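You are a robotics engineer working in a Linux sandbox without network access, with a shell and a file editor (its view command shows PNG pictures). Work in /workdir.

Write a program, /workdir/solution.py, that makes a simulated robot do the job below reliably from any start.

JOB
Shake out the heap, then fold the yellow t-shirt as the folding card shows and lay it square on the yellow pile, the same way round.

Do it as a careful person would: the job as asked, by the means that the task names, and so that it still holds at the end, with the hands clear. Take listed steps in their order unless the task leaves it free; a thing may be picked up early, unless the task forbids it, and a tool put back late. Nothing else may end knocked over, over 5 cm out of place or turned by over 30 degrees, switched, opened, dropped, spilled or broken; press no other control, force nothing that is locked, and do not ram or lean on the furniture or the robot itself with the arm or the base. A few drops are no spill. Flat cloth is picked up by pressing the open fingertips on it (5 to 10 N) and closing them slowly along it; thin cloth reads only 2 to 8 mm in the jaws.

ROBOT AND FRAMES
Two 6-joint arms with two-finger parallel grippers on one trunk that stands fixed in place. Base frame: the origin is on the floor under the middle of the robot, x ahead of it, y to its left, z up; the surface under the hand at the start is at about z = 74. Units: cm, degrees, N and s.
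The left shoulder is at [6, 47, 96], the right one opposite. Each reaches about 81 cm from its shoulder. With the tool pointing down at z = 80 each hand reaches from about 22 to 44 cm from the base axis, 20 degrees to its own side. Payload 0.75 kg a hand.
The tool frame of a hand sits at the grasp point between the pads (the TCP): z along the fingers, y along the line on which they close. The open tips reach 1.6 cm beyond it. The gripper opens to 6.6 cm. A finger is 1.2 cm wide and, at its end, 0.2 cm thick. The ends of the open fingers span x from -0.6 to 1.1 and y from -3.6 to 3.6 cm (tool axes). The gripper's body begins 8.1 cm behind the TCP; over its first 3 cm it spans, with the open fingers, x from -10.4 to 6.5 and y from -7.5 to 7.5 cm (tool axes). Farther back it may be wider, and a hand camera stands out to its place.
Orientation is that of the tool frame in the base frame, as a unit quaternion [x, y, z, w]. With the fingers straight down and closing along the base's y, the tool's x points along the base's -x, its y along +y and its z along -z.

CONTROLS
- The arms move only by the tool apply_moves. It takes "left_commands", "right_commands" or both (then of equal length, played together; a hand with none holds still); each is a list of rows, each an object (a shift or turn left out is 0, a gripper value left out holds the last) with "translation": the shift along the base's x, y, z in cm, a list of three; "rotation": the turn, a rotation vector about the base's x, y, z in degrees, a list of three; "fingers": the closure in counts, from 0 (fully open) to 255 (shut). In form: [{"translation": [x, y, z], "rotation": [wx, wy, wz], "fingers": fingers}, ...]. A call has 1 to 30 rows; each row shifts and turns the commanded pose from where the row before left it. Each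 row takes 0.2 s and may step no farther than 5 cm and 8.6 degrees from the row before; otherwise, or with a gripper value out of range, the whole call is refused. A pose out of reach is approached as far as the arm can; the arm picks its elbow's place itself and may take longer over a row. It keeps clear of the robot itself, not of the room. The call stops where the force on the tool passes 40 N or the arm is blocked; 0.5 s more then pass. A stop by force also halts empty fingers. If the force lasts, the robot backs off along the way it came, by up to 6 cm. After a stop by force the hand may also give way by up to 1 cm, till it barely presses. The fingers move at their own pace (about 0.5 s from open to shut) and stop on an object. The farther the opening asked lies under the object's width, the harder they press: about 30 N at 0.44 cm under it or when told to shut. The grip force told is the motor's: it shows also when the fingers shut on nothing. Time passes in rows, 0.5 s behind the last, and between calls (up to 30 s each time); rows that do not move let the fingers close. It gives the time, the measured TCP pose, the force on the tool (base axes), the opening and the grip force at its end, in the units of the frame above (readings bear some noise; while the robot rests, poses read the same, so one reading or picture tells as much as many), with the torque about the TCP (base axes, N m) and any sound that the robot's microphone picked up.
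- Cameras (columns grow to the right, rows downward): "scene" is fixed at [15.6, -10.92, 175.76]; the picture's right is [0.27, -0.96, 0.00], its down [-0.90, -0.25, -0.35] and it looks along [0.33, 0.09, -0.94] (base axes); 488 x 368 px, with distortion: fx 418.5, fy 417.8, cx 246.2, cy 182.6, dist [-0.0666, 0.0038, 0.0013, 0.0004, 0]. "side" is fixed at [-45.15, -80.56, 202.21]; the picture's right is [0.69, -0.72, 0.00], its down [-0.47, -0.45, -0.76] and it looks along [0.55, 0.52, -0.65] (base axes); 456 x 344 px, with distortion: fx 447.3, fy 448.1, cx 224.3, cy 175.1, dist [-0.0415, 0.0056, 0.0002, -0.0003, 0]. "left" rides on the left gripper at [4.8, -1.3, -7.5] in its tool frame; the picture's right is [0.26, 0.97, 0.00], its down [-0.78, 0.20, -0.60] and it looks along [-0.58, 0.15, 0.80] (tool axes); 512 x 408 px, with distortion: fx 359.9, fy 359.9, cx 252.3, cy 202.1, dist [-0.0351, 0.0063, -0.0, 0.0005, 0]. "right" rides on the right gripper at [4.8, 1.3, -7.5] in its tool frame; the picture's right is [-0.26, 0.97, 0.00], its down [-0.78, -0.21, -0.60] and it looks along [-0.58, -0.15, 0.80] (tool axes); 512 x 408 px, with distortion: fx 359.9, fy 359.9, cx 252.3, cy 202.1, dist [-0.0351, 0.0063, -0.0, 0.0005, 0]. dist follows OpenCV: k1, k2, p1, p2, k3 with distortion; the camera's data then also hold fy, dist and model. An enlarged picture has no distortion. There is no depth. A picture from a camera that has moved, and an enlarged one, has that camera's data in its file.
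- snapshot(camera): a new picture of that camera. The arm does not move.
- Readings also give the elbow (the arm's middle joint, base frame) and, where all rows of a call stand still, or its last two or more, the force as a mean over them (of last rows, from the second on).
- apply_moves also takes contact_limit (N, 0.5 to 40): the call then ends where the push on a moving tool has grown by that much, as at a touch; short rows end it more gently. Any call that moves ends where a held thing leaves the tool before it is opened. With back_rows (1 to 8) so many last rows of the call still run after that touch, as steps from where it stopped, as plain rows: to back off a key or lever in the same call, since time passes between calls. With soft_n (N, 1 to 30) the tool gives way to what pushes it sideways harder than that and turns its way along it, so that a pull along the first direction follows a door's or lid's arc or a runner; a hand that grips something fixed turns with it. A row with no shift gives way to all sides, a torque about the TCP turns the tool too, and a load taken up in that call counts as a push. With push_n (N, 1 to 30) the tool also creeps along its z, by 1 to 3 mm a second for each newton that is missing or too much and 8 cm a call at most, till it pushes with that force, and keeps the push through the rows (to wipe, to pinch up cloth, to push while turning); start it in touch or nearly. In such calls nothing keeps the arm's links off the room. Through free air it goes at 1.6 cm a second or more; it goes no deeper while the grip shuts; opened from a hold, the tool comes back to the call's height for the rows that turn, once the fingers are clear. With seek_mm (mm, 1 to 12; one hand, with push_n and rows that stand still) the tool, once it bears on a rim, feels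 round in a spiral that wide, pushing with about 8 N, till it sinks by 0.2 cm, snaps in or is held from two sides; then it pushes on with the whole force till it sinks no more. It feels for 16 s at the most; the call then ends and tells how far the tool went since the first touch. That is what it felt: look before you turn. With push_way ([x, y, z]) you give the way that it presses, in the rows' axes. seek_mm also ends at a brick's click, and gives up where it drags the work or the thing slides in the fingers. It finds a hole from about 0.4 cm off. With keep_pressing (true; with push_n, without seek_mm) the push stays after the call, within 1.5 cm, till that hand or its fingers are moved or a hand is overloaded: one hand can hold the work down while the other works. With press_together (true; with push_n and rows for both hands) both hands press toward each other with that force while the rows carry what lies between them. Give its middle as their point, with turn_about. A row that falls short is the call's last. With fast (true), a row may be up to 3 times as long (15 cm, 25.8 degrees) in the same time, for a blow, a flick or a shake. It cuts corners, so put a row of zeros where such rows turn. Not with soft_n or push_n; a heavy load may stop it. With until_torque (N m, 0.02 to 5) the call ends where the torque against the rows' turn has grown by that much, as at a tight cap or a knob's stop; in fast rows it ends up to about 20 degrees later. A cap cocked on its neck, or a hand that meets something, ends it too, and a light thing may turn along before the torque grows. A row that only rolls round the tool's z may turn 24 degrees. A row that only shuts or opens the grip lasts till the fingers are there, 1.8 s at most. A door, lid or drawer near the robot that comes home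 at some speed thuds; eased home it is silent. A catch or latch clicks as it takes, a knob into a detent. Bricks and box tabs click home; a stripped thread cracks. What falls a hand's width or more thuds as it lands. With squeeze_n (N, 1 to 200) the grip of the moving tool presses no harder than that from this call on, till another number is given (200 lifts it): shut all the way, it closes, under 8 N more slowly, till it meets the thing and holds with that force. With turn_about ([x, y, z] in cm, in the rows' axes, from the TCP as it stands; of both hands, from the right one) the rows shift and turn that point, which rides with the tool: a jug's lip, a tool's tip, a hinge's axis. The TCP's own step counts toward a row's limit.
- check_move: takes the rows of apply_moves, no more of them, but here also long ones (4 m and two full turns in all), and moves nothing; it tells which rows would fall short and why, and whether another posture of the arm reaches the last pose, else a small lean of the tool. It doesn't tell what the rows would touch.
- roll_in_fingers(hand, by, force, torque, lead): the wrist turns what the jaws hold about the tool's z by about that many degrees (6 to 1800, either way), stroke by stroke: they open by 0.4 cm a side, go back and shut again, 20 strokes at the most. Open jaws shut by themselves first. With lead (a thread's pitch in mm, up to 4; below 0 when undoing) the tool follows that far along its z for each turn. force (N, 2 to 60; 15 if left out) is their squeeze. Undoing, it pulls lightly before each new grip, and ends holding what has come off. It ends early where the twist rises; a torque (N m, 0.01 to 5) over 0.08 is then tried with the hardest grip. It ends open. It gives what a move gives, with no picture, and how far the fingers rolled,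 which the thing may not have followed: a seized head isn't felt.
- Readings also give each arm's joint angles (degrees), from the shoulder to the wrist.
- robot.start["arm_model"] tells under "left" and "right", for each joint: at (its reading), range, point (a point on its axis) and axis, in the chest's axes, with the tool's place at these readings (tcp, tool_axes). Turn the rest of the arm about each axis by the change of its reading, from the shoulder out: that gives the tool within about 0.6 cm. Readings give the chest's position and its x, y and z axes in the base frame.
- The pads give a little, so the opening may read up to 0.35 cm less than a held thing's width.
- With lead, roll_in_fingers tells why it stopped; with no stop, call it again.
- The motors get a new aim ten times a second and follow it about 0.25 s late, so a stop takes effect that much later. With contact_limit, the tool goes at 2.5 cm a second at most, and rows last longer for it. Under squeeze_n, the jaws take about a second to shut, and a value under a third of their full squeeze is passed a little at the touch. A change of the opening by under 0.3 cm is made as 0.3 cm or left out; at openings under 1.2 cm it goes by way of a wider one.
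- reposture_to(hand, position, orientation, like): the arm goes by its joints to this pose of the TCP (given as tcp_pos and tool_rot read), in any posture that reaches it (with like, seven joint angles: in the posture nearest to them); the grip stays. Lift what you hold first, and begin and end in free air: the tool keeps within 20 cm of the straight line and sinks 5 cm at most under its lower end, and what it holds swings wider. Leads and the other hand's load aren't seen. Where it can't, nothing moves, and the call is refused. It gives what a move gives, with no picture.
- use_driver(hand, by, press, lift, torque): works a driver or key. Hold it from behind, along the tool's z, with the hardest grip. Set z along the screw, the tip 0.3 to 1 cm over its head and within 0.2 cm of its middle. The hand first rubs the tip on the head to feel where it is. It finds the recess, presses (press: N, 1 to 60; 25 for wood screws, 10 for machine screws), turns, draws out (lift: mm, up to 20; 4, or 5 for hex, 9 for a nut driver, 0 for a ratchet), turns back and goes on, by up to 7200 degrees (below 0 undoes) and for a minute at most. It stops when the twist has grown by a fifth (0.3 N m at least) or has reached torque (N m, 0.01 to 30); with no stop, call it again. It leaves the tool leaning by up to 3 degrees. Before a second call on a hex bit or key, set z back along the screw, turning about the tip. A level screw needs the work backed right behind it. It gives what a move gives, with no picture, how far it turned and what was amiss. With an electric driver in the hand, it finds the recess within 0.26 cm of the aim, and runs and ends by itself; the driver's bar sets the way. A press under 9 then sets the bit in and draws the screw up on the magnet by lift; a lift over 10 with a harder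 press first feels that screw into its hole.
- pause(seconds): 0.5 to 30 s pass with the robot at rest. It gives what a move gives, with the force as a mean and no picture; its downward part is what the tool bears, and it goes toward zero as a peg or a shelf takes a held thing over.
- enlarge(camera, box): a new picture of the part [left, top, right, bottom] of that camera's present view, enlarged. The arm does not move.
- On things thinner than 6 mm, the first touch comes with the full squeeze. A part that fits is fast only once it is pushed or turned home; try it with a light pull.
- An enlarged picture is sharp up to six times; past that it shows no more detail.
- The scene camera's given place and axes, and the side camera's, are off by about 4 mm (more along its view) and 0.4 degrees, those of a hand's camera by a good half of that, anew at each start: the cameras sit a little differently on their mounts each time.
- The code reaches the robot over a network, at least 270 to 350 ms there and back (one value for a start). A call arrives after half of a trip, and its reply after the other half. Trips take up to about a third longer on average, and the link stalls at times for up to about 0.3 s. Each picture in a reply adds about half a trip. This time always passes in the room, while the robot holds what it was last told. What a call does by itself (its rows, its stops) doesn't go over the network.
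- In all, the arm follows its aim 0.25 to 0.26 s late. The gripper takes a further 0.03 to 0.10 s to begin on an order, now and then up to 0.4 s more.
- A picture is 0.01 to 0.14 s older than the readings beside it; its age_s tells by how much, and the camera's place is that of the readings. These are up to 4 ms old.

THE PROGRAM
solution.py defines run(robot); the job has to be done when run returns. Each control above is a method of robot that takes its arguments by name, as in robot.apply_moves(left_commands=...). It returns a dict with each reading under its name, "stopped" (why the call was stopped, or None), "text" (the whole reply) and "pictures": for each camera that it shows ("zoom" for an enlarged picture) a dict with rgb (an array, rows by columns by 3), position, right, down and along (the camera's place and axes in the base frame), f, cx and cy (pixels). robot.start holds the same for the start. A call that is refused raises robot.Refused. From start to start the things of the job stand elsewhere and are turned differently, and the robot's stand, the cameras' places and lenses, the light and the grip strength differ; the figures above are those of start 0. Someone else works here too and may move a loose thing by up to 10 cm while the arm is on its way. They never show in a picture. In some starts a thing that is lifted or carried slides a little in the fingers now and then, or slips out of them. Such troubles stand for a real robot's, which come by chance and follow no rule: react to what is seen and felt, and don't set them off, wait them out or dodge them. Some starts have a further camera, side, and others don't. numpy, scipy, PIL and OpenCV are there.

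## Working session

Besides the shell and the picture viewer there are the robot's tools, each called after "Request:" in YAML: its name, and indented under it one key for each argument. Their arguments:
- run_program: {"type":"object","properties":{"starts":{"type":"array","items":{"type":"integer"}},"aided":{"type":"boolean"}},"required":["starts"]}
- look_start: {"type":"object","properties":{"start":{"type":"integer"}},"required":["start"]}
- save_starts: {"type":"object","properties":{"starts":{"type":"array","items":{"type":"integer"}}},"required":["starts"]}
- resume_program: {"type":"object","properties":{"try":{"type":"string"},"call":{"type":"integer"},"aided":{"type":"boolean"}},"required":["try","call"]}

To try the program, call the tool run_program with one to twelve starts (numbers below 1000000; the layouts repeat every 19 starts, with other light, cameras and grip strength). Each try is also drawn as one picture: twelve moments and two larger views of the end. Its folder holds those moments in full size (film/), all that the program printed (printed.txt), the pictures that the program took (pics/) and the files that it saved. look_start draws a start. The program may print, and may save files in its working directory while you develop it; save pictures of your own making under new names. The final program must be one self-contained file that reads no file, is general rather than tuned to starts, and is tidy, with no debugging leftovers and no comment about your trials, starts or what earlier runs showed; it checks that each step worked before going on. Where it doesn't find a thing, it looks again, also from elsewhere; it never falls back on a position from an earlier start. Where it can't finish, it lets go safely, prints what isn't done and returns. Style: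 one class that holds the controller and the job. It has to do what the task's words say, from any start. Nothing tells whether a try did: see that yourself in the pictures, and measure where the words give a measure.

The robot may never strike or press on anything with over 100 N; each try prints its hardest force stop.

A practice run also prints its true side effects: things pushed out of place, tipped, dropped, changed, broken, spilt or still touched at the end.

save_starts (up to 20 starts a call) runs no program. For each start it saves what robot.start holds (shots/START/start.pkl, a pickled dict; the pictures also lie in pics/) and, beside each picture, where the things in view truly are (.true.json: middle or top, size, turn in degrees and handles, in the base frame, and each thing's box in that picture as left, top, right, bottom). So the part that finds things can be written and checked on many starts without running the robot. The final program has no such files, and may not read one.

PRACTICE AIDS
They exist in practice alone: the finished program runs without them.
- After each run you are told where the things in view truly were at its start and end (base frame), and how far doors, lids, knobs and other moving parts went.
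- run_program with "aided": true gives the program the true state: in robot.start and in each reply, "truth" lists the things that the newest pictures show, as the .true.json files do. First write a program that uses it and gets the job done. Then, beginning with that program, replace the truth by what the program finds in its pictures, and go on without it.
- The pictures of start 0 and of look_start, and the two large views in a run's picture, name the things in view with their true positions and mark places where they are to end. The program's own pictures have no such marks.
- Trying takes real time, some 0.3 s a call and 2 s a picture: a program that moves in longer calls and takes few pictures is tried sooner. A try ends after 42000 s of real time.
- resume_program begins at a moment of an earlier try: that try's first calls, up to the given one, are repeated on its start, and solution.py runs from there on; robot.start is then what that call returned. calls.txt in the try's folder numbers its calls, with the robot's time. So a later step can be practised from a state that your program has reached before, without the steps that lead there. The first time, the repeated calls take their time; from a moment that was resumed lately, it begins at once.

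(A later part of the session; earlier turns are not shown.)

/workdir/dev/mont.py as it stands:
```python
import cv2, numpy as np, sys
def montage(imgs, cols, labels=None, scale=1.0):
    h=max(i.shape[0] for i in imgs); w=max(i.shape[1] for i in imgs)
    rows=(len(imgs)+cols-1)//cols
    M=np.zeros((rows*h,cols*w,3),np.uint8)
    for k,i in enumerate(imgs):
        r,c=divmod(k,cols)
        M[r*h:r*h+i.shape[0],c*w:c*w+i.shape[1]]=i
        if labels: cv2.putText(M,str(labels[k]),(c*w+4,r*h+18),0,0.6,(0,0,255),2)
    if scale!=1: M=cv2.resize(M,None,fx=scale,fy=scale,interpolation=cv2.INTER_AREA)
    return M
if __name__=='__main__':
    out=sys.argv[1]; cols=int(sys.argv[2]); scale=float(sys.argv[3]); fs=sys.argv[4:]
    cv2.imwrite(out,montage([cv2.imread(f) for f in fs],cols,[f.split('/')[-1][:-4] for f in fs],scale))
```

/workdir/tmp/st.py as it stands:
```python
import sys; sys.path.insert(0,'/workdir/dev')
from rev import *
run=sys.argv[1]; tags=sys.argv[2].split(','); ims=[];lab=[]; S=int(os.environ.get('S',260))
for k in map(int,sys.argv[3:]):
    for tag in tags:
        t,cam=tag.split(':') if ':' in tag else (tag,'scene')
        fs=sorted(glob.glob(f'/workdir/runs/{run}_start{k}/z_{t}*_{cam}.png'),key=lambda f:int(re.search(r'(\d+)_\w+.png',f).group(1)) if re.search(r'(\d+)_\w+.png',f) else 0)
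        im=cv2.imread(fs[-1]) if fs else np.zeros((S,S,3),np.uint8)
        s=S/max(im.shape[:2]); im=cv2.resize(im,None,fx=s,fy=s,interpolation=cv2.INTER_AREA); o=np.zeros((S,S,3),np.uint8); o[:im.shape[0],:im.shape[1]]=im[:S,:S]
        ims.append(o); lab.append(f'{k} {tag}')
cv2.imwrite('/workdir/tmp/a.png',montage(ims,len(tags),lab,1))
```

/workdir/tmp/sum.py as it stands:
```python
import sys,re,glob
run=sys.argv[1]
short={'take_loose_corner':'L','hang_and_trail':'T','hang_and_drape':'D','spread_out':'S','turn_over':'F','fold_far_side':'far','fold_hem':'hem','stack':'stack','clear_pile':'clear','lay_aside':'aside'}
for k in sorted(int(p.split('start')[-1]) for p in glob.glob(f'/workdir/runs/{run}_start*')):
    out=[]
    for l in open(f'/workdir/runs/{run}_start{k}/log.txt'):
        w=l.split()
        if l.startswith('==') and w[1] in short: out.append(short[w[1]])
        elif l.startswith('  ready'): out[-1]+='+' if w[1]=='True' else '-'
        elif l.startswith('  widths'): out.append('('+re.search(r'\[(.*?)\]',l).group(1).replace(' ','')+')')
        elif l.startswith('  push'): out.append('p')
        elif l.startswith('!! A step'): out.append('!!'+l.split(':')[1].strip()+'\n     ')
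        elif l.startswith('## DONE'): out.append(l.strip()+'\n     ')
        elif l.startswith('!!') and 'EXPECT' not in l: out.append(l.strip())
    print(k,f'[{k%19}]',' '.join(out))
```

```bash
cd /workdir; sed -n 641,930p src/b_job.py
```

```text
        """A hand's pose mirrored in a line along the shirt, and leaning further as the cloth turns over."""
        pose, across = self.aim[hand], axes(self.frame[2])[0]
        u, v = local(self.where(hand), self.frame)
        return self.carrying(hand, at(place((2 * line - u + slack, v), self.frame), TABLE + z),
                             pose[3:5] + (lean - 2 * pose[3:5] @ across) * across,
                             pose[5] - 2 * wrap(pose[5] - self.frame[2], 180))

    def fold_far_side(self):
        """Fold the far side and its sleeve in; the hands stop short and go the rest by what the camera sees."""
        lines = np.clip(2 * FOLDED_HALF[0] - self.side_line(-1)[0], 8.5, 12)
        self.take(self.far_corner_grips)
        self.move({'left': arc(self.aim['left'], self.folded_over('left', lines[0], 1.8, 2.5, 25), 4),
                   'right': arc(self.aim['right'], self.folded_over('right', lines[1], 3.5, 4.5, 41), 7)}, speed=3)
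        self.find_shirt()
        further = np.clip((2.2, 2.7) * (self.side_line(1)[0] - lines), -1, (4.5, 7))[:, None] * axes(self.frame[2])[0]
        self.move({hand: self.aim[hand] - np.r_[shift, 0, 0, 0, 0] for hand, shift in zip(HANDS, further)}, speed=2)
        self.let_go(*HANDS)
        self.find_shirt()
        line, ragged = self.side_line(1)
        expect(abs(line - lines).max() < 2 and ragged < 1.5, 'the far side did not fold along its line')

    def hem_grips(self, deeper):
        """Pinches that sweep up all layers of the hem, as near to the strip's two sides as the hands can get."""
        grips = dict.fromkeys(HANDS, [])
        for (hand, side), inset in product(zip(HANDS, (1, -1)), (2.1, 3.2, 4.3, 5.4)):
            u = self.side_at(side, -33, -28) - inset * side
            spot = place((u, self.end_at(-1, u) + 3.1 + deeper), self.frame)
            grips[hand] = grips[hand] or list(self.edge_grips(hand, spot, self.frame[2] + 180, 5 + deeper, 7, (-20, 60)))
        return grips

    def fold_hem(self):
        """Draw the strip by its hem to where both hands reach its collar, and fold the hem up to that."""
        self.take(self.hem_grips, force=8, thickness=0.8, least=0.27)
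        middle, hem_middle = self.middle_at(-2, 7), self.middle_at(-33, -28)
        shoulders = (self.end_at(1, middle - 8.6) + self.end_at(1, middle + 8.6)) / 2
        places = {hand: local(self.aim[hand], self.frame)[0] - hem_middle + middle for hand in HANDS}
        height = self.draw_strip(*place([(hem_middle, -33), (middle, shoulders)], self.frame))

        def carried(hand, short, z, turned):
            point, twist = place((places[hand], shoulders - self.SHORT - short), self.frame), self.aim[hand][5]
            return self.carrying(hand, at(point, TABLE + z), (0, -10) if hand == 'left' else (5, 30),
                                 twist - 2 * turned * wrap(twist + 90 - self.frame[2], 180))

        path = resampled([(20, min(height, 19), 0.4), (14, 17, 0.5), (8, 13, 0.7), (3, 8, 0.9), (0, 4, 1)], np.linspace(0, 1, 9))
        self.follow([kept_apart({hand: carried(hand, *stage) for hand in HANDS}) for stage in path], speed=3)
        self.move({hand: self.aim[hand] + self.lag(hand) * (1, 1, 0, 0, 0, 0) for hand in HANDS})
        self.let_go(*HANDS)
        self.find_shirt()
        fold, collar = self.ends()
        width = self.side_at(1, fold + 3, collar - 4) - self.side_at(-1, fold + 3, collar - 4)
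        expect(abs(width - 20.6) < 1.9 and abs(collar - fold - 24.9) < 1.7, 'the hem did not fold to the right size')

    def draw_strip(self, hem, collar):
        """Raise the hem and carry it along until the collar end has slid into reach. Returns the hem's height."""
        goal, own = np.array([max(39.3, self.edge + 11.6), -11.5]), local(self.rim, self.frame)
        out = goal[0] - hem[0] + 0.7 * (goal - (hem + collar) / 2)[0]
        x, y = self.aim['right'][:2] + (out, 0) - SHOULDER['right'][:2]
        along = min(np.sqrt(74.5 ** 2 - x ** 2) - y, goal[1] - collar[1] - 3)
        height = np.clip(14 + (goal[1] - collar[1] - along - 3) / 0.85, 14, 23)
        self.follow([{hand: self.aim[hand] + np.r_[share * np.array([out, along, height]), 0, 0, 0] for hand in HANDS}
                     for share in ((0.5, 0.2, 0.4), (1, 1, 1))], speed=3)
        self.find_shirt()
        self.frame = self.frame + np.r_[goal - collar, 0]
        for _ in range(2):
            u, v = local(self.rim, self.frame).T
            self.frame, misfit = register(self.rim[(v > -2) & (abs(u) < 17)], own[own[:, 1] > -6], self.frame, 20)
        expect(np.median(misfit) < 0.8, 'the shirt did not slide along as a whole')
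        return height

    # ------------------------------------------------------------ stacking

    def pusher(self, way, length, turn, overhang):
        """The hand and the poses that push the pile by a side, or None.

        overhang is how far the fingers' face may lean over the pile.
        """
        side = round(wrap(way - self.pile[2]) / 90) % 2
        lever = -130 * np.radians(turn) / length
        if abs(lever) > FOLDED_HALF[side] - 4.5:
            return None
        spots = []
        for share, gap in ((0, 3.6), (0, 0.6), (0.33, 0.6), (0.67, 0.6), (1, 0.6), (1, 3)):
            middle, now = after_push(self.pile, way, share * length, share * turn)[:2], way + share * turn
            spots.append(np.r_[middle - (FOLDED_HALF[1 - side] + gap) * heading(now) + lever * heading(now + 90), now])
        if spots[0][0] < ROBOT_FRONT + 3 or heading(way)[0] < -0.7 and spots[0][0] + 4 > self.far_limit(spots[0][1] - 5, spots[0][1] + 5):
            return None
        for tilt in range(-12, overhang + 1, 4):
            for hand, (facing, lean) in product(HANDS, ((180, tilt), (0, 30 - tilt))):
                turns = [wrap(now + facing - outward(hand, (x, y))) for x, y, now in spots]
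                poses = [np.r_[x, y, TABLE + 1.1, lean * heading(now + facing), outward(hand, (x, y)) + turned]
                         for (x, y, now), turned in zip(spots, turns)]
                if max(np.abs(turns)) < 160 and all(arm_can(hand, pose[:3], pose[None, 3:5], 58.0)[0] and off_deck(pose) > 0.5
                                                    for pose in poses):
                    return hand, poses
        return None

    def slide_pile(self, shortfall, enough, overhang=24, keep_left_of=-np.inf):
        """Push the pile until the shortfall of its frame is small enough. Returns whether it is."""
        for _ in range(6):
            if shortfall(self.pile) <= enough:
                return True
            options = []
            for push in product(self.pile[2] + np.arange(0, 360, 90), np.arange(2, 26, 1.5), np.arange(-36, 37, 4)):
                end = after_push(self.pile, *push)
                low = end[:2] - half_spans(end)
                if (end[0] > self.edge + 9 and low[0] > 24.6 and low[1] > keep_left_of
                        and shortfall(end) < shortfall(self.pile) - 0.5):
                    options.append((shortfall(end) + 0.04 * push[1] + 0.06 * abs(push[2]), push))
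            plans = ((push, self.pusher(*push, overhang)) for _, push in sorted(options))
            push, plan = next((item for item in plans if item[1]), (None, None))
            if plan is None:
                break
            hand, poses = plan
            self.pile_was.append(self.pile)
            self.move({hand: poses[0] + 14 * RISE, 'opening': FULL_OPENING, 'speed': 10}, {}, {hand: poses[0] + RISE})
            sag = self.lag(hand) * RISE
            self.move({hand: poses[0] + sag}, {hand: [pose + sag for pose in poses[1:-1]], 'speed': 1.3},
                      {hand: poses[-1] + sag})
            self.park(hand)
            self.pile = after_push(self.pile, *push)
            self.look()
        return shortfall(self.pile) <= enough

    def make_room(self):
        """Push the pile aside if it lies where the hem is to be folded."""
        self.slide_pile(lambda pile: max(13.5 - pile[1] + half_spans(pile)[1], 0), 1.5)

    def fetch_pile(self):
        """Push the pile to where the right hand, too, can lay its corner of the shirt on it."""
        def beyond(pile):
            return max(norm(place((-9.2, 6.7), pile) - SHOULDER['right'][:2]) - 72.5, 0)

        self.slide_pile(lambda pile: beyond(pile) + 0.1 * max(abs(wrap(pile[2] - 8)) - 11, 0), 1.2,
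                        keep_left_of=GRID[self.shirt][:, 1].max() + 0.7)
        expect(beyond(self.pile) < 3.5, 'the pile is out of reach of the right hand')

    def collar_grips(self, deeper):
        """Pinches that sweep up all layers of the packet at the two corners beside the collar."""
        collar, grips = self.ends()[1], {}
        for hand, side, outer, tilt in zip(HANDS, (-1, 1), (-38, 45), (11, 8)):
            u = self.side_at(side, collar - 9, collar - 3) - 3.25 * side
            sweep = partial(self.edge_grips, hand, place((u, collar - self.BITE - deeper), self.frame), self.frame[2] + outer, 6.4)
            grips[hand] = list(sweep(tilt, (-12, 12), 66)) or sweep(tilt / 2, (-24, 24), 80)
        return grips

    def take_collar_end(self):
        """Take the packet by its collar end. Returns what it is like."""
        self.take(self.collar_grips, force=10, thickness=2)
        expect(min(map(self.width, HANDS)) > 0.55, 'the fingers did not catch all layers')
        fold, collar = self.ends()
        near, far = (self.side_at(side, collar - 9, collar - 3) for side in (-1, 1))
        frame = np.r_[place((self.middle_at(fold + 3, collar - 6), fold), self.frame), self.frame[2]]
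        held = {hand: np.r_[self.where(hand)[:3], self.aim[hand][3:]] for hand in HANDS}
        return SimpleNamespace(frame=frame, grips=held, length=collar - fold, half_width=(far - near) / 2,
                               hang=np.mean([local(grip, frame)[1] for grip in held.values()]))

    WIDER, LAND, ONWARD, SHORT, BITE = -0.8, 0.0, 0.0, 3.5, 7.0

    def holding(self, packet, frame, v, z, hung, pitch=0.0):
        """The hands' poses over a frame that lies on the packet's fold and faces as its collar first did.

        As the packet comes to hang, they draw its top edge straight; with pitch they tip that edge over.
        """
        poses, across, turned = {}, axes(frame[2])[0], frame[2] - packet.frame[2]
        for (hand, grip), inward in zip(packet.grips.items(), (1, -1)):
            lean = grip[3:5] @ axes(packet.frame[2]).T @ axes(frame[2])
            ridge = heading(grip[5] + turned) * np.sign(inward * heading(grip[5] + turned) @ across)
            slant = abs(wrap(grip[5] + 90 - packet.frame[2], 180)) + lean @ ridge
            lying = np.r_[place((local(grip, packet.frame)[0], v), frame), z, lean, grip[5] + turned]
            tip = place((-inward * (packet.half_width + self.WIDER), v), frame)
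            twist = max(frame[2] + 90 + inward * pitch, outward(hand, tip) - 165)
            poses[hand] = lying + hung * (np.r_[tip, z, inward * slant * across, twist] - lying)
        return kept_apart(poses)

    def levelled(self, poses):
        """Poses that make up for the arms' sag, but not for the pull of the cloth between the hands."""
        return {hand: pose + self.lag(hand) * (1, 0, 1, 0, 0, 0) for hand, pose in poses.items()}

    def stack(self):
        """Lift the packet by its collar end, swing it round, and lay it down backward on the pile."""
        packet = self.take_collar_end()
        hang, first = packet.hang, packet.frame
        last = np.r_[place((0, self.LAND - packet.length / 2), self.pile), first[2] + wrap(self.pile[2] + 270 - first[2]) - 90]
        high, lifted = PILE_TOP + hang + 4, np.r_[place((0, hang / 2), first), first[2]]
        rising = [(hang - 1, TABLE + 6, 0), (0.7 * hang, TABLE + 0.75 * hang, 0.15), (hang / 2, TABLE + hang + 2, 0.3),
                  (hang / 2, high, 0.3)]
        self.print_spot, self.pile_top = None, PILE_TOP + 2.5
        self.follow([self.holding(packet, first, *stage) for stage in rising]
                    + [self.holding(packet, lifted + share * (last - lifted), 0, high, 0.3 + 0.7 * share)
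                       for share in np.linspace(0.1, 1, 10)], speed=3.5)
        self.note('hang')
        path = resampled([(0, hang + 1.5), (0.5, hang - 0.5), (0.5 * hang, 0.75 * hang), (0.8 * hang, 0.45 * hang),
                          (hang + self.ONWARD, 4)], np.linspace(0, 1, 9))
        laying = [self.holding(packet, last, -v, PILE_TOP + z, 1, pitch) for (v, z), pitch in zip(path, np.linspace(0, 50, 9))]
        self.follow([self.levelled(self.holding(packet, last, 0, high + 1, 1)), self.holding(packet, last, 0, high - 1.5, 1)],
                    speed=2)
        for stages in (laying[:1], laying[1:5], laying[5:]):
            self.follow([self.levelled(poses) for poses in stages], speed=3)
        self.note('laid')
        self.let_go(*HANDS)
        self.check_stack()

    def check_stack(self):
        """All of the shirt's print has to show where the pile's did, and no cloth beside the pile."""
        self.look()
        beside = cloth_in(self.view) & (norm(GRID - self.pile[:2]) < 24) & ~self.pile_cover(2.2)
        expect(not shrink(beside, 0.4).any() and not self.shirt_shows(), 'the shirt does not lie square on the pile')
        own = local(GRID[largest(top_view(self.scene, self.pile_top).purple & (norm(GRID - self.pile[:2]) < 15))], self.pile)
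        expect(len(own) > 22 * PIXELS ** 2 and (abs(own.mean(0) - PRINT_SPOT) < (3.1, 2.3)).all(),
               'the shirt does not lie smooth and face up on the pile')
        self.print_spot = own.mean(0)

    def clear_pile(self):
        """Take the shirt off the pile, by a part that hangs over or else by its middle."""
        def on_top(deeper):
            spot = at(place((0, 10 * deeper - 2), self.pile), PILE_TOP)
            return {'left': [self.grip('left', 0, within_reach('left', np.r_[spot, 0, 0, outward('left', spot)]), 4.5)]}

        self.look()
        if self.shirt_shows():
            self.take_corner('left', lambda shirt: GRID.reshape(-1, 2)[depth_in(shirt).argmax()])
        else:
            self.take(on_top, thickness=2.5)
        self.move(self.raised(['left'], 22), speed=4)
        self.lay_aside()
        self.print_spot, self.pile_top = PRINT_SPOT, PILE_TOP
        self.look()

    def note(self, tag):
        pass

    def return_pile(self):
        """Push the pile back the way it came."""
        places = self.pile_was[::-1]
        for goal in places:
            if pile_distance(places[-1], self.pile) > 3.6:
                self.slide_pile(partial(pile_distance, goal), 2.2 if goal is places[-1] else 3.5, 0)
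        self.pile_was = places[-1:]

    # ------------------------------------------------------------ the job

    def attempt(self):
        if self.print_spot is None:
            self.clear_pile()
        if self.pile_was and self.pile[1] < self.pile_was[0][1]:
            self.return_pile()
        self.shake_out()
        self.make_room()
        self.lay_face_down()
        self.fold_far_side()
        self.fold_hem()
        self.fetch_pile()
        self.stack()

    def succeeds(self, step):
        """Run a step. If it goes wrong, say why, lay down whatever is held and take the hands away."""
        troubles = RuntimeError, ValueError, IndexError, self.robot.Refused
        try:
            step()
            return True
        except troubles as trouble:
            print(f'A step went wrong: {trouble}.')
        with suppress(*troubles):
            if self.held:
                self.lay_aside()
        with suppress(*troubles):
            self.let_go(*HANDS)
        return False

    def run(self):
        """Do the job. Where a step goes wrong, the shirt is shaken out and folded anew."""
        ready = any(self.succeeds(self.survey) for _ in range(2))
        stacked = ready and any(self.succeeds(self.attempt) for _ in range(MOST_ATTEMPTS) if self.state['time_s'] < PATIENCE)
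        any(self.succeeds(self.return_pile) for _ in range(2))
        if not stacked:
            print('Not done: the shirt does not lie neatly folded on its pile.')
        if self.pile_was and pile_distance(self.pile_was[0], self.pile) > 5:
            print('Not done: the pile is not back in its place.')


def run(robot):
    ShirtFolder(robot).run()
```

```bash
cd /workdir; python tmp/sum.py 042 | cut -c1-260; cat tmp/sp.py; cat dev/off.py; cat dev/v3.py
```

```text
7 [7] L (0.62) aside (0.59) T T (0.66) D (0.56) S F !!the shirt does not lie open.
      L (0.57) T T (0.27) D (0.71) S F !!the shirt does not lie open.
      L (0.31) T !!a part of the shirt is out of reach.
      aside L (0.0) (0.53) T T (0.21) D (0.18) S !! TIME UP
39 [1] L (0.23) T (0.32) D (0.29) S p F !!the shirt does not lie open.
      L (0.55) T (0.36) D (0.23) T (0.15) D !!the shirt slipped from the fingers.
      aside L (0.59) T T !!a hand did not get where it was sent.
      aside L (0.21) T (0.61) D (0.36) T (0.4) D (0.32) S F (0.23,0.25) !! TIME UP
41 [3] L (0.76) T (0.47) D (0.29) S p F (0.22,0.25)+ F (0.22,0.43)+ far (0.25,0.29) hem (0.36,0.36) p stack (0.65,0.76) ## DONE wall 3267 pile off 2.4
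      clear (0.61) aside L (0.29) T T (0.43) D (0.43) S p F !!the shirt does not lie open.
      L (0.29) T !! TIME UP
42 [4] L (0.61) T (0.29) D (0.32) S F (0.32,0.24)- F (0.2,0.26)+ far (0.31,0.37) hem (0.85,0.27) !!a hand did not get where it was sent.
      L (0.36) T (0.58) D (0.2) S !!the shirt slipped from the fingers.
      aside L (0.27) T (0.0) (0.7) D (0.32) S F !!the shirt does not lie open.
      L (0.31) T (0.19) D !! TIME UP
43 [5] L (0.68) T (0.64) D (0.29) S F (0.22,0.2)+ F (0.35,0.29)+ far (0.44,0.33) hem !!a part of the shirt is out of reach.
      L (0.33) T (0.33) D (0.29) S F !!the shirt does not lie open.
      L (0.7) T (0.24) D (0.31) S F !!the shirt does not lie open.
      L (0.33) T (0.64) D !! TIME UP
46 [8] L (0.53) T (0.28) D (0.31) S F (0.22,0.22)+ F (0.31,0.25)+ far (0.28,0.4) hem (0.47,0.34) p p stack (0.78,0.74) p p ## DONE wall 2938 pile off 1.4
      clear (0.65) aside L (0.43) T (0.43) D (0.22) S F !!the shirt does not lie open.
      L (0.34) T (0.15) D (0.25) S !! TIME UP
47 [9] L (0.72) T (0.61) D (0.34) S p F (0.46,0.27)- F (0.3,0.27)+ F (0.23,0.3)+ F (0.42,0.27)+ far (0.0,0.34) (0.49) hem (0.87,0.49) p stack (0.34,0.87) !!the fingers did not catch all layers.
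      aside L (0.42) T (0.61) D (0.34) S F !!the shirt does not lie open.
      L (0.34) T !! TIME UP
49 [11] L (0.67) T (0.22) D (0.31) S p F (0.38,0.24)+ F (0.24,0.48)+ far (0.22,0.41) hem (0.38,0.65) p stack (0.43,0.82) !!the fingers did not catch all layers.
      aside L (0.84) T T (0.55) D (0.36) S p F !!the shirt does not lie open.
      L (0.36) T (0.34) D !! TIME UP
50 [12] L (0.7) aside (0.46) T (0.84) D (0.4) S F (0.53,0.22)+ F (0.24,0.29)+ far (0.24,0.4) hem (0.37,0.35) p stack (0.77,0.77) !!the shirt does not lie smooth and face up on the pile.
      clear (0.73) aside p L (0.84) T (0.66) D (0.0) (0.42) S F !!the shirt does not lie open.
      L (0.31) T !! TIME UP
54 [16] L (0.68) aside (0.76) T (0.41) D (0.32) D (0.32) S F (0.38,0.27)- F (0.35,0.27)- !!the shirt stays rumpled.
      L (0.3) T (0.78) D (0.32) S F !!the shirt does not lie open.
      L (0.51) T (0.27) D (0.32) S F (0.35,0.27) !! TIME UP
55 [17] L (0.74) T (0.33) D (0.33) S F !!the shirt does not lie open.
      L (0.33) T (0.22) D (0.33) S F (0.37,0.18)+ F (0.41,0.33)- F (0.26,0.18)+ F (0.22,0.22)+ far (0.33,0.37) hem (0.26,0.33) (0.3) p stack (0.74,0.89) p p ## DONE wall 6673 pile off 2.2
     
56 [18] L (0.73) T (0.3) D (0.4) S F !!the shirt does not lie open.
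      L (0.33) T (0.26) D (0.26) S F (0.53,0.26)+ F (0.23,0.26)+ far (0.3,0.4) hem (0.4,0.4) p stack (0.73,0.76) p ## DONE wall 6587 pile off 2.3
     
import sys; sys.path.insert(0,'/workdir/dev')
from rev import *
run=sys.argv[1]; want=sys.argv[2]; ims=[];lab=[]
for k in [int(a) for a in sys.argv[3:]] or starts(run):
    LL=looks(run,k); log=open(f'/workdir/runs/{run}_start{k}/log.txt').read()
    for i,L in enumerate(LL):
        if L['name'].endswith('spread_out'):
            after=log.split('look '+L['name'])[1].split('\n  pinch')[0]
            bad='does not lie open' in after
            if want=='all' or bad==(want=='bad'):
                j=max(j for j in range(i) if LL[j]['grips'] and 'left' in LL[j]['held'])
                for M in (LL[j],L):
                    ims.append(draw(run,k,M,px=3,rim=False)); lab.append(f"{k} {M['name'][:3]}")
cv2.imwrite('/workdir/tmp/a.png',montage(ims,8,lab,1)); print(len(ims)//2)
"""Offline: rebuild the controller's state at a saved look. f=restore(run,k,name)"""
import sys; sys.path.insert(0,'/workdir/dev')
from rev import *
exec(open('/workdir/src/b_job.py').read())
def restore(run,k,name):
    L=[L for L in looks(run,k) if re.search(name,L['name'])][0] if isinstance(name,str) else name
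    st=pickle.load(open(f'/workdir/shots/{k if k<38 else k%19}/start.pkl','rb'))
    class R: start=st
    f=ShirtFolder(R); all_=pickle.load(open(f'/workdir/runs/{run}_start{k}/states.pkl','rb'))
    f.__dict__.update(all_[L['call']]); f.free=np.unpackbits(all_['free']).reshape(GRID_SHAPE)>0
    sc=pic(run,k,L); f.snapshot=lambda c: sc
    f.look(); f.L=L; f.all=all_
    return f

WALL = 6900
SOFT = ()
def variant(start): return {}
def main(d):
    if not d.succeeds(d.survey): return
    for attempt in range(MOST_ATTEMPTS):
        say('## attempt', attempt)
        if d.succeeds(d.attempt):
            d.succeeds(d.return_pile); say('## DONE', 'wall', round(time.time() - d.t0), 'pile off', r1(pile_distance(d.pile_was[0], d.pile)) if d.pile_was else 0)
            pile_closeup('end')(d)
            if time.time() - d.t0 > 5200: return
            d.print_spot = None
```

```bash
cd /workdir; cat dev/wrap.py | cut -c1-220
```

```text
# ================================================================ development only
import re, copy, os, time, pickle, traceback, functools
class TimeUp(Exception): pass
LOG = open('log.txt', 'w', buffering=1)
def say(*a): print(*a, file=LOG)
CLEAR = 'mock' in os.getcwd()
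_expect = expect
def expect(condition, complaint):
    if not condition: say('!! EXPECT', complaint)
    if not (SOFT and any(w in complaint for w in SOFT)): _expect(condition, complaint)
def print(*a, file=None):
    import builtins
    builtins.print(*(a if file else ('!!', *a)), file=LOG)
    if not file: builtins.print(*a)
def r1(v): return np.round(np.asarray(v, float), 1).tolist()

class Dev(ShirtFolder):
    def __init__(self, robot):
        self.t0, self.n, self.nv, self.phase, self.T, self.looks = time.time(), 0, 0, 'start', None, []
        self.states, self.memo = {}, {}
        self.cams = {c: dict({k: v for k, v in p.items() if k != 'rgb'}, shape=p['rgb'].shape) for c, p in robot.start['pictures'].items() if c in ('scene', 'side')}
        robot.start['pictures'].setdefault('scene', dict(position=[15, -11, 176]))
        super().__init__(robot)
    def call(self, control, **kw):
        if time.time() - self.t0 > WALL: raise TimeUp()
        r = super().call(control, **kw); self.n += 1
        if control not in ('snapshot', 'enlarge') and self.phase != 'calibrate':
            n = len(kw.get('left_commands') or kw.get('right_commands') or [])
            say(f"[{self.n}] {self.phase} {n}r{' push' if 'push_n' in kw else ''} wall {time.time()-self.t0:.0f} t {r['time_s']}", r['stopped'] or '', ' | '.join(l for l in r['text'].splitlines() if l.strip() and not re.
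            if CLEAR and len(self.held) == 2: say('      clear', round(clearance(*(bulk(h, self.reading(h)) for h in HANDS)), 1))
            for h in HANDS:
                if h + '_commands' in kw:
                    say('    ', h[0], r1(self.where(h)), 'err', r1((self.reading(h) - self.sent[h])[:3]), 'F', r[h + '_contact_force'], 'w', r[h + '_gripper_width'], 'q', np.round(r[h + '_joint angles']).astype(int).toli
        for t in r.get('truth') or []:
            if t['name'] == 'yellow t-shirt': self.T = t
        if r.get('truth'): self.truth = r['truth']
        self.keep()
        return r
    KEEP = ('errors', 'aim', 'sent', 'held', 'edge', 'right_limit', 'frame', 'pile', 'pile_was', 'pile_top', 'print_spot', 'side_shift', 'cams', 'T', 'memo')
    def keep(self):
        self.states[self.n] = copy.deepcopy({k: getattr(self, k, None) for k in self.KEEP})
        if self.free is not None: self.states['free'] = np.packbits(self.free)
        pickle.dump(self.states, open('states.pkl', 'wb'))
    def load(self, folder, n):
        all_ = pickle.load(open(f'/workdir/runs/{folder}/states.pkl', 'rb'))
        self.__dict__.update(all_[n]); self.n = n; self.free = np.unpackbits(all_['free']).reshape(GRID_SHAPE) > 0
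        if CLEAR:
            for h in HANDS:
                R = orientation(self.sent[h]); self.robot.r[h + '_tcp_pos'] = (self.sent[h][:3] - FINGERTIP * R.apply(UP)).tolist(); self.robot.r[h + '_tool_rot'] = R.as_quat().tolist()
            self.state = self.robot.r
        self.scene = dict(self.cams['scene'], rgb=np.zeros(self.cams['scene']['shape'], np.uint8))
    def hand_pic(self, tag, hand):
        cv2.imwrite(f'z_{tag}_{hand}.png', self.snapshot(hand)['rgb'][:, :, ::-1])
    def look(self, *others):
        super().look(*others)
        self.nv += 1; self.lookname = f'v{self.nv:02d}_{self.phase}'
        if self.T: say('  look', self.lookname, self.n, 'T', self.T['own_corners'], 'neck', self.T['neck'], 'open', self.T['lies_open'], 'top', self.T['top_z'], 'pile', None if self.pile is None else r1(self.pile))
        else: say('  look', self.lookname, self.n, 'pile', None if self.pile is None else r1(self.pile))
        self.looks.append(dict(name=self.lookname, call=self.n, T=self.T, truth=getattr(self, 'truth', None), rim=self.rim.astype(np.float32), frame=None if self.frame is None else self.frame.copy(), pile=self.pile, held
                               pic={k: v for k, v in self.scene.items() if k != 'rgb'}))
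        cv2.imwrite(self.lookname + '.png', self.scene['rgb'][:, :, ::-1])
        if self.side_shift is not None: cv2.imwrite('m' + self.lookname + '.jpg', self.view.rgb[:, :, ::-1])
        self.dump(); self.keep()
    def dump(self): pickle.dump(self.looks, open('looks.pkl', 'wb'))
    flips, MINFLIPS = 0, 0
    def choose_frame(self):
        r = super().choose_frame(); say('  plan', r1(self.frame), r1(r)); return r
    def spread_out(self): self.flips = 0; super().spread_out()
    def fit_frame(self, beyond):
        ok = super().fit_frame(beyond)
        if beyond > 0: return ok
        self.flips += 1; self.looks[-1]['frame'] = self.misfit[1].copy(); self.dump()
        say('  ready', ok, 'flip', self.flips, 'area', int(self.shirt.sum() / 25), 'purple', r1((self.view.purple & shrink(self.shirt, 2)).sum() / 25), 'misfit', r1(self.misfit[0]), r1(self.misfit[1]), 'truth', r1(local(
        return ok
    def check_stack(self):
        pile_closeup('stack')(self)
        own = local(GRID[largest(top_view(self.scene, self.pile_top).purple & (norm(GRID - self.pile[:2]) < 15))], self.pile)
        say('  print', r1(len(own) / 25), r1(own.mean(0)) if len(own) else None)
        super().check_stack()
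    def bring_in_side_camera(self): super().bring_in_side_camera(); say('  side shift', self.side_shift, 'right', self.right_limit)
    def side_line(self, side):
        e = super().side_line(side); say('  line', side, r1(e[0]), r1(e[1]), {h: r1(local(self.where(h), self.frame)) for h in self.held}); return e
    def ends(self):
        e = super().ends(); say('  ends', r1(e), 'sides', r1([self.side_at(s, e[0] + 3, e[1] - 4) for s in (-1, 1)])); return e
    def note(self, tag):
        p = np.mean([self.where(h)[:3] for h in self.held], 0)
        if tag == 'down': say('  down gap', r1(self.gap()), {h: r1(local(self.where(h), self.frame)) for h in HANDS}, 'frame', r1(self.frame), 'misfit', r1(self.misfit[0]))
        elif tag == 'hung': self.closeup(f'hung{self.n}', p[:2], 32, p[2] - 20, ('side',)); self.look(); say('  hung', {h: r1(self.where(h)[:3]) for h in HANDS}, self.T and self.T['own_corners'])
        else:
            say('  at', tag, {h: r1(np.r_[local(self.where(h), self.pile), self.where(h)[2]]) for h in HANDS}, [self.width(h) for h in HANDS])
            self.closeup(f'{tag}{self.n}', p[:2] if tag == 'hang' else self.pile, 22, p[2] - 10 if tag == 'hang' else PILE_TOP, ('scene', 'side'))
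    def draw_strip(self, hem, collar):
        h = super().draw_strip(hem, collar); say('  drawn', r1(hem), r1(collar), 'height', r1(h), 'frame', r1(self.frame)); return h
    def pinch(self, grips, *a):
        say('  pinch', {h: r1(g.pose) for h, g in grips.items()}, [r1(g.opening) for g in grips.values()]); self.looks[-1]['grips'] += [(g.pose + g.opening / 2 * g.sweep, g.opening) for g in grips.values()]; self.dump()
        super().pinch(grips, *a)
        say('  widths', [self.width(h) for h in grips], {h: r1(self.where(h)[:2] - g.pose[:2]) for h, g in grips.items()}, 'gap', r1(self.gap()))
    def calibrate(self):
        super().calibrate(); say('  errors', r1(np.degrees(self.errors[:10])), r1(self.errors[10:13]), r1(np.degrees(self.errors[13:])), 'edge', self.edge, 'right', self.right_limit)
    def pusher(self, *a):
        p = super().pusher(*a)
        if p: say('  push', r1(a), p[0], r1(p[1][0]))
        return p
    def closeup(self, tag, centre, half=20, z=TABLE, cams=('scene',)):
        for cam in cams:
            if cam not in self.cams: continue
            ref = self.cams[cam]
            uv = project(ref, [at(np.asarray(centre)[:2] + (i * half, j * half), z) for i, j in ((1, 0), (-1, 0), (0, 1), (0, -1))]); H, W = ref['shape'][:2]
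            lo = np.clip(uv.min(0), 0, [W - 8, H - 8]); hi = np.clip(uv.max(0), lo + 8, [W, H])
            p = self.call('enlarge', camera=cam, box=[int(lo[0]), int(lo[1]), int(hi[0]), int(hi[1])])['pictures']['zoom']
            cv2.imwrite(f'z_{tag}_{cam}.png', p['rgb'][:, :, ::-1]); pickle.dump({k: v for k, v in p.items() if k != 'rgb'}, open(f'z_{tag}_{cam}.pkl', 'wb'))

def phase(name):
    inner = getattr(Dev, name)
    @functools.wraps(inner)
    def wrapped(self, *a, **k):
        outer, self.phase = self.phase, name
        say('==', name, 'call', self.n, 'wall', round(time.time() - self.t0), 't', self.state['time_s'])
        try:
            result = inner(self, *a, **k)
            if name in AFTER: AFTER[name](self)
            return result
        finally: self.phase = outer
    setattr(Dev, name, wrapped)
def shirt_closeup(tag, half): return lambda s: s.closeup(f'{tag}{s.n}', GRID[s.shirt].mean(0), half, cams=('scene',))
def pile_closeup(tag): return lambda s: (s.closeup(f'{tag}{s.n}', s.pile, 20, PILE_TOP, ('scene', 'side')), s.look(), say('  TRUTH', [{k: t[k] for k in t if k != 'box'} for t in getattr(s, 'truth', None) or [] if 'yellow
AFTER = {'lay_face_down': shirt_closeup('near', 28), 'fold_far_side': shirt_closeup('far', 28), 'fold_hem': shirt_closeup('hem', 20)}
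_find_sleeve = find_sleeve
def find_sleeve(shirt):
    t = time.process_time(); s = _find_sleeve(shirt); say('  sleeve', s and (r1(s.tip), s.side, s.collar), round(time.process_time() - t, 2)); return s
for _n in ('survey', 'calibrate', 'take_loose_corner', 'hang_and_trail', 'hang_and_drape', 'spread_out', 'turn_over', 'lay_face_down', 'fold_far_side', 'make_room', 'fold_hem', 'fetch_pile', 'stack', 'return_pile', 'clea
    phase(_n)

def run(robot):
    start = int(os.getcwd().split('start')[-1]) if 'start' in os.getcwd() else 0
    d = Dev(robot); var = variant(start); d.__dict__.update(var); say('variant', var)
    try: main(d)
    except TimeUp: say('!! TIME UP')
    except RuntimeError as e: say('!! FAILED', e)
    except Exception: say('!! ' + traceback.format_exc())
    say('== end', 'call', d.n, 'wall', round(time.time() - d.t0), 't', d.state['time_s'])
```

```bash
cd /workdir; python tmp/st.py 042 hem,hang,laid,stack,stack:side 41 46 55 56 50; for k in 41 46 55 56 50; do grep -h "TRUTH\|  print" runs/042_start$k/log.txt | head -2 | cut -c1-900; done
```

```text
  TRUTH [{'name': 'yellow t-shirt', 'centre': [39.5, 19.3, 79.6], 'corners': [[28.7, 28.2, 80.5], [30.3, 8.3, 79.4], [51.8, 10.6, 78.7], [49.5, 30.2, 79.3]], 'top_z': 82.5, 'own_corners': [[49.5, 22.8, 78.8], [52.5, 14.7, 78.6], [41.1, 21.2, 79.4], [40.8, 14.9, 80.3]], 'lies_open': 0.26, 'neck': [50.8, 19.9, 78.9]}]
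  print 27.5 [-0.2, -3.2]
  TRUTH [{'name': 'yellow t-shirt', 'centre': [37.5, 22.3, 79.8], 'corners': [[26.4, 31.1, 78.7], [30.2, 11.8, 80.2], [50.1, 13.7, 79.1], [48.9, 31.2, 78.3]], 'top_z': 82.9, 'own_corners': [[48.1, 24.6, 80.1], [50.6, 19.0, 79.1], [36.4, 22.1, 78.8], [39.4, 19.9, 79.3]], 'lies_open': 0.25, 'neck': [46.9, 23.7, 79.4]}]
  print 24.1 [1.7, -4.1]
  TRUTH [{'name': 'yellow t-shirt', 'centre': [36.8, 23.9, 79.6], 'corners': [[26.6, 33.9, 79.8], [28.7, 13.5, 79.8], [50.1, 16.0, 78.8], [48.0, 34.3, 79.1]], 'top_z': 82.5, 'own_corners': [[48.1, 26.3, 78.7], [47.3, 19.1, 79.7], [35.9, 25.9, 78.6], [37.1, 20.4, 79.1]], 'lies_open': 0.26, 'neck': [47.3, 23.0, 78.7]}]
  print 27.4 [1.6, -3.7]
  TRUTH [{'name': 'yellow t-shirt', 'centre': [43.7, 21.8, 79.5], 'corners': [[33.3, 13.6, 79.1], [55.1, 11.0, 78.2], [55.0, 30.6, 79.0], [33.9, 33.5, 79.8]], 'top_z': 82.3, 'own_corners': [[53.9, 24.2, 78.8], [56.0, 13.9, 79.0], [46.3, 24.0, 78.6], [43.6, 17.7, 80.7]], 'lies_open': 0.26, 'neck': [55.0, 19.5, 78.9]}]
  print 25.1 [0.6, -2.6]
  TRUTH [{'name': 'yellow t-shirt', 'centre': [38.4, 21.7, 79.7], 'corners': [[27.7, 30.1, 79.1], [29.6, 10.6, 79.1], [51.7, 13.9, 78.2], [48.1, 33.9, 80.3]], 'top_z': 82.5, 'own_corners': [[49.3, 29.5, 78.3], [52.0, 17.1, 78.6], [39.2, 21.3, 78.6], [36.5, 18.1, 80.5]], 'lies_open': 0.26, 'neck': [48.8, 23.8, 79.4]}]
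  print 21.2 [0.5, -3.4]
```

View /workdir/tmp/a.png

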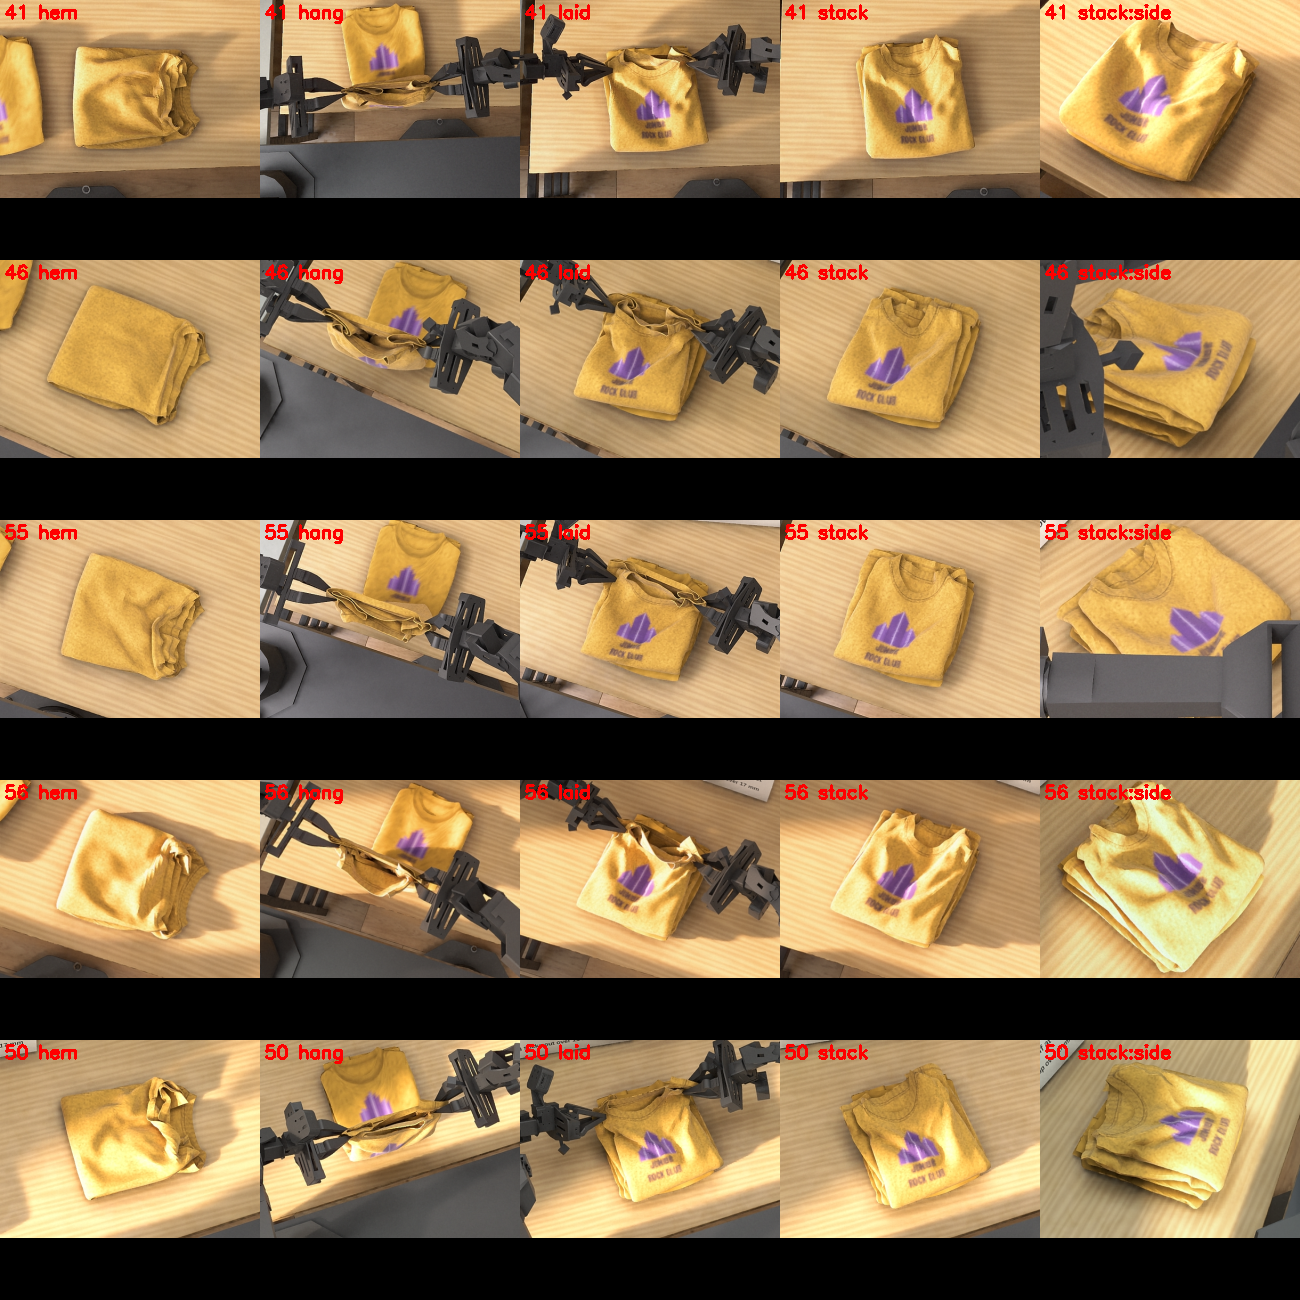

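```bash
cd /workdir; python tmp/sp.py 042 bad; cat dev/rev.py | cut -c1-240
```

```text
14
"""Review helpers: python dev/rev.py RUN pattern [starts...] -> tmp/a.png"""
import sys,pickle,glob,os,re; sys.path.insert(0,'/workdir/dev')
from mont import montage
exec(open('/workdir/src/a_base.py').read())
def looks(run,k): return pickle.load(open(f'/workdir/runs/{run}_start{k}/looks.pkl','rb'))
def starts(run): return sorted(int(p.split('start')[-1]) for p in glob.glob(f'/workdir/runs/{run}_start*'))
def pic(run,k,L): return dict(L['pic'],rgb=cv2.imread(f"/workdir/runs/{run}_start{k}/{L['name']}.png")[:,:,::-1].copy())
def zpic(path): return dict(pickle.load(open(path[:-4]+'.pkl','rb')),rgb=cv2.imread(path)[:,:,::-1].copy())
def ortho(p,box,px=5,z=TABLE+.4):
    x1,x0,y1,y0=box; X,Y=np.meshgrid(np.arange(x1,x0,-1/px),np.arange(y1,y0,-1/px),indexing='ij')
    uv=project(p,np.dstack([X,Y,np.full(X.shape,z)])).astype(np.float32)
    return cv2.remap(p['rgb'],uv[...,0],uv[...,1],cv2.INTER_CUBIC)[:,:,::-1].copy(),lambda q:np.round((np.array([y1,x1])-np.asarray(q,float)[...,1::-1])*px).astype(np.int32)
def draw(run,k,L,box=(75,15,25,-55),px=4,rim=True,outline=True):
    o,c=ortho(pic(run,k,L),box,px)
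    if rim:
        for q in c(L['rim'])[::2]:
            if 0<=q[0]<o.shape[1] and 0<=q[1]<o.shape[0]: o[q[1],q[0]]=(255,0,0)
    if outline and L['frame'] is not None and re.search('lay_face|fold|turn_over',L['name']):
        lo=-10.1 if re.search('fold|turn',L['name']) else -99; hi=10.1 if re.search('far|hem',L['name']) else 99
        cv2.polylines(o,[c(place(np.clip(OUTLINE,(lo,-99),(hi,99)),L['frame']))],True,(0,255,0),1)
    if L['T']:
        for p,col in zip(L['T']['own_corners'],[(0,160,0),(0,90,0),(255,255,0),(0,120,255)]): cv2.circle(o,tuple(c(p).tolist()),4,col,1)
    for g,op in L['grips']: cv2.line(o,*(tuple(c(g[:2]+s*op/2*heading(g[5]+90)).tolist()) for s in(1,-1)),(0,0,255),2)
    for g in L['held'].values(): cv2.drawMarker(o,tuple(c(g).tolist()),(255,255,255),cv2.MARKER_CROSS,8)
    return o
if __name__=='__main__':
    run,pat=sys.argv[1:3]; ks=[int(a) for a in sys.argv[3:]] or starts(run); ims=[];lab=[]
    for k in ks:
        for L in looks(run,k):
            if re.search(pat,L['name']): ims.append(draw(run,k,L,px=float(os.environ.get('PX',4)))); lab.append(f"{k} {L['name'][:3]} {L['name'][4:][-9:]}")
    cv2.imwrite('/workdir/tmp/a.png',montage(ims,int(os.environ.get('COLS',6)),lab,1)); print(len(ims))
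```

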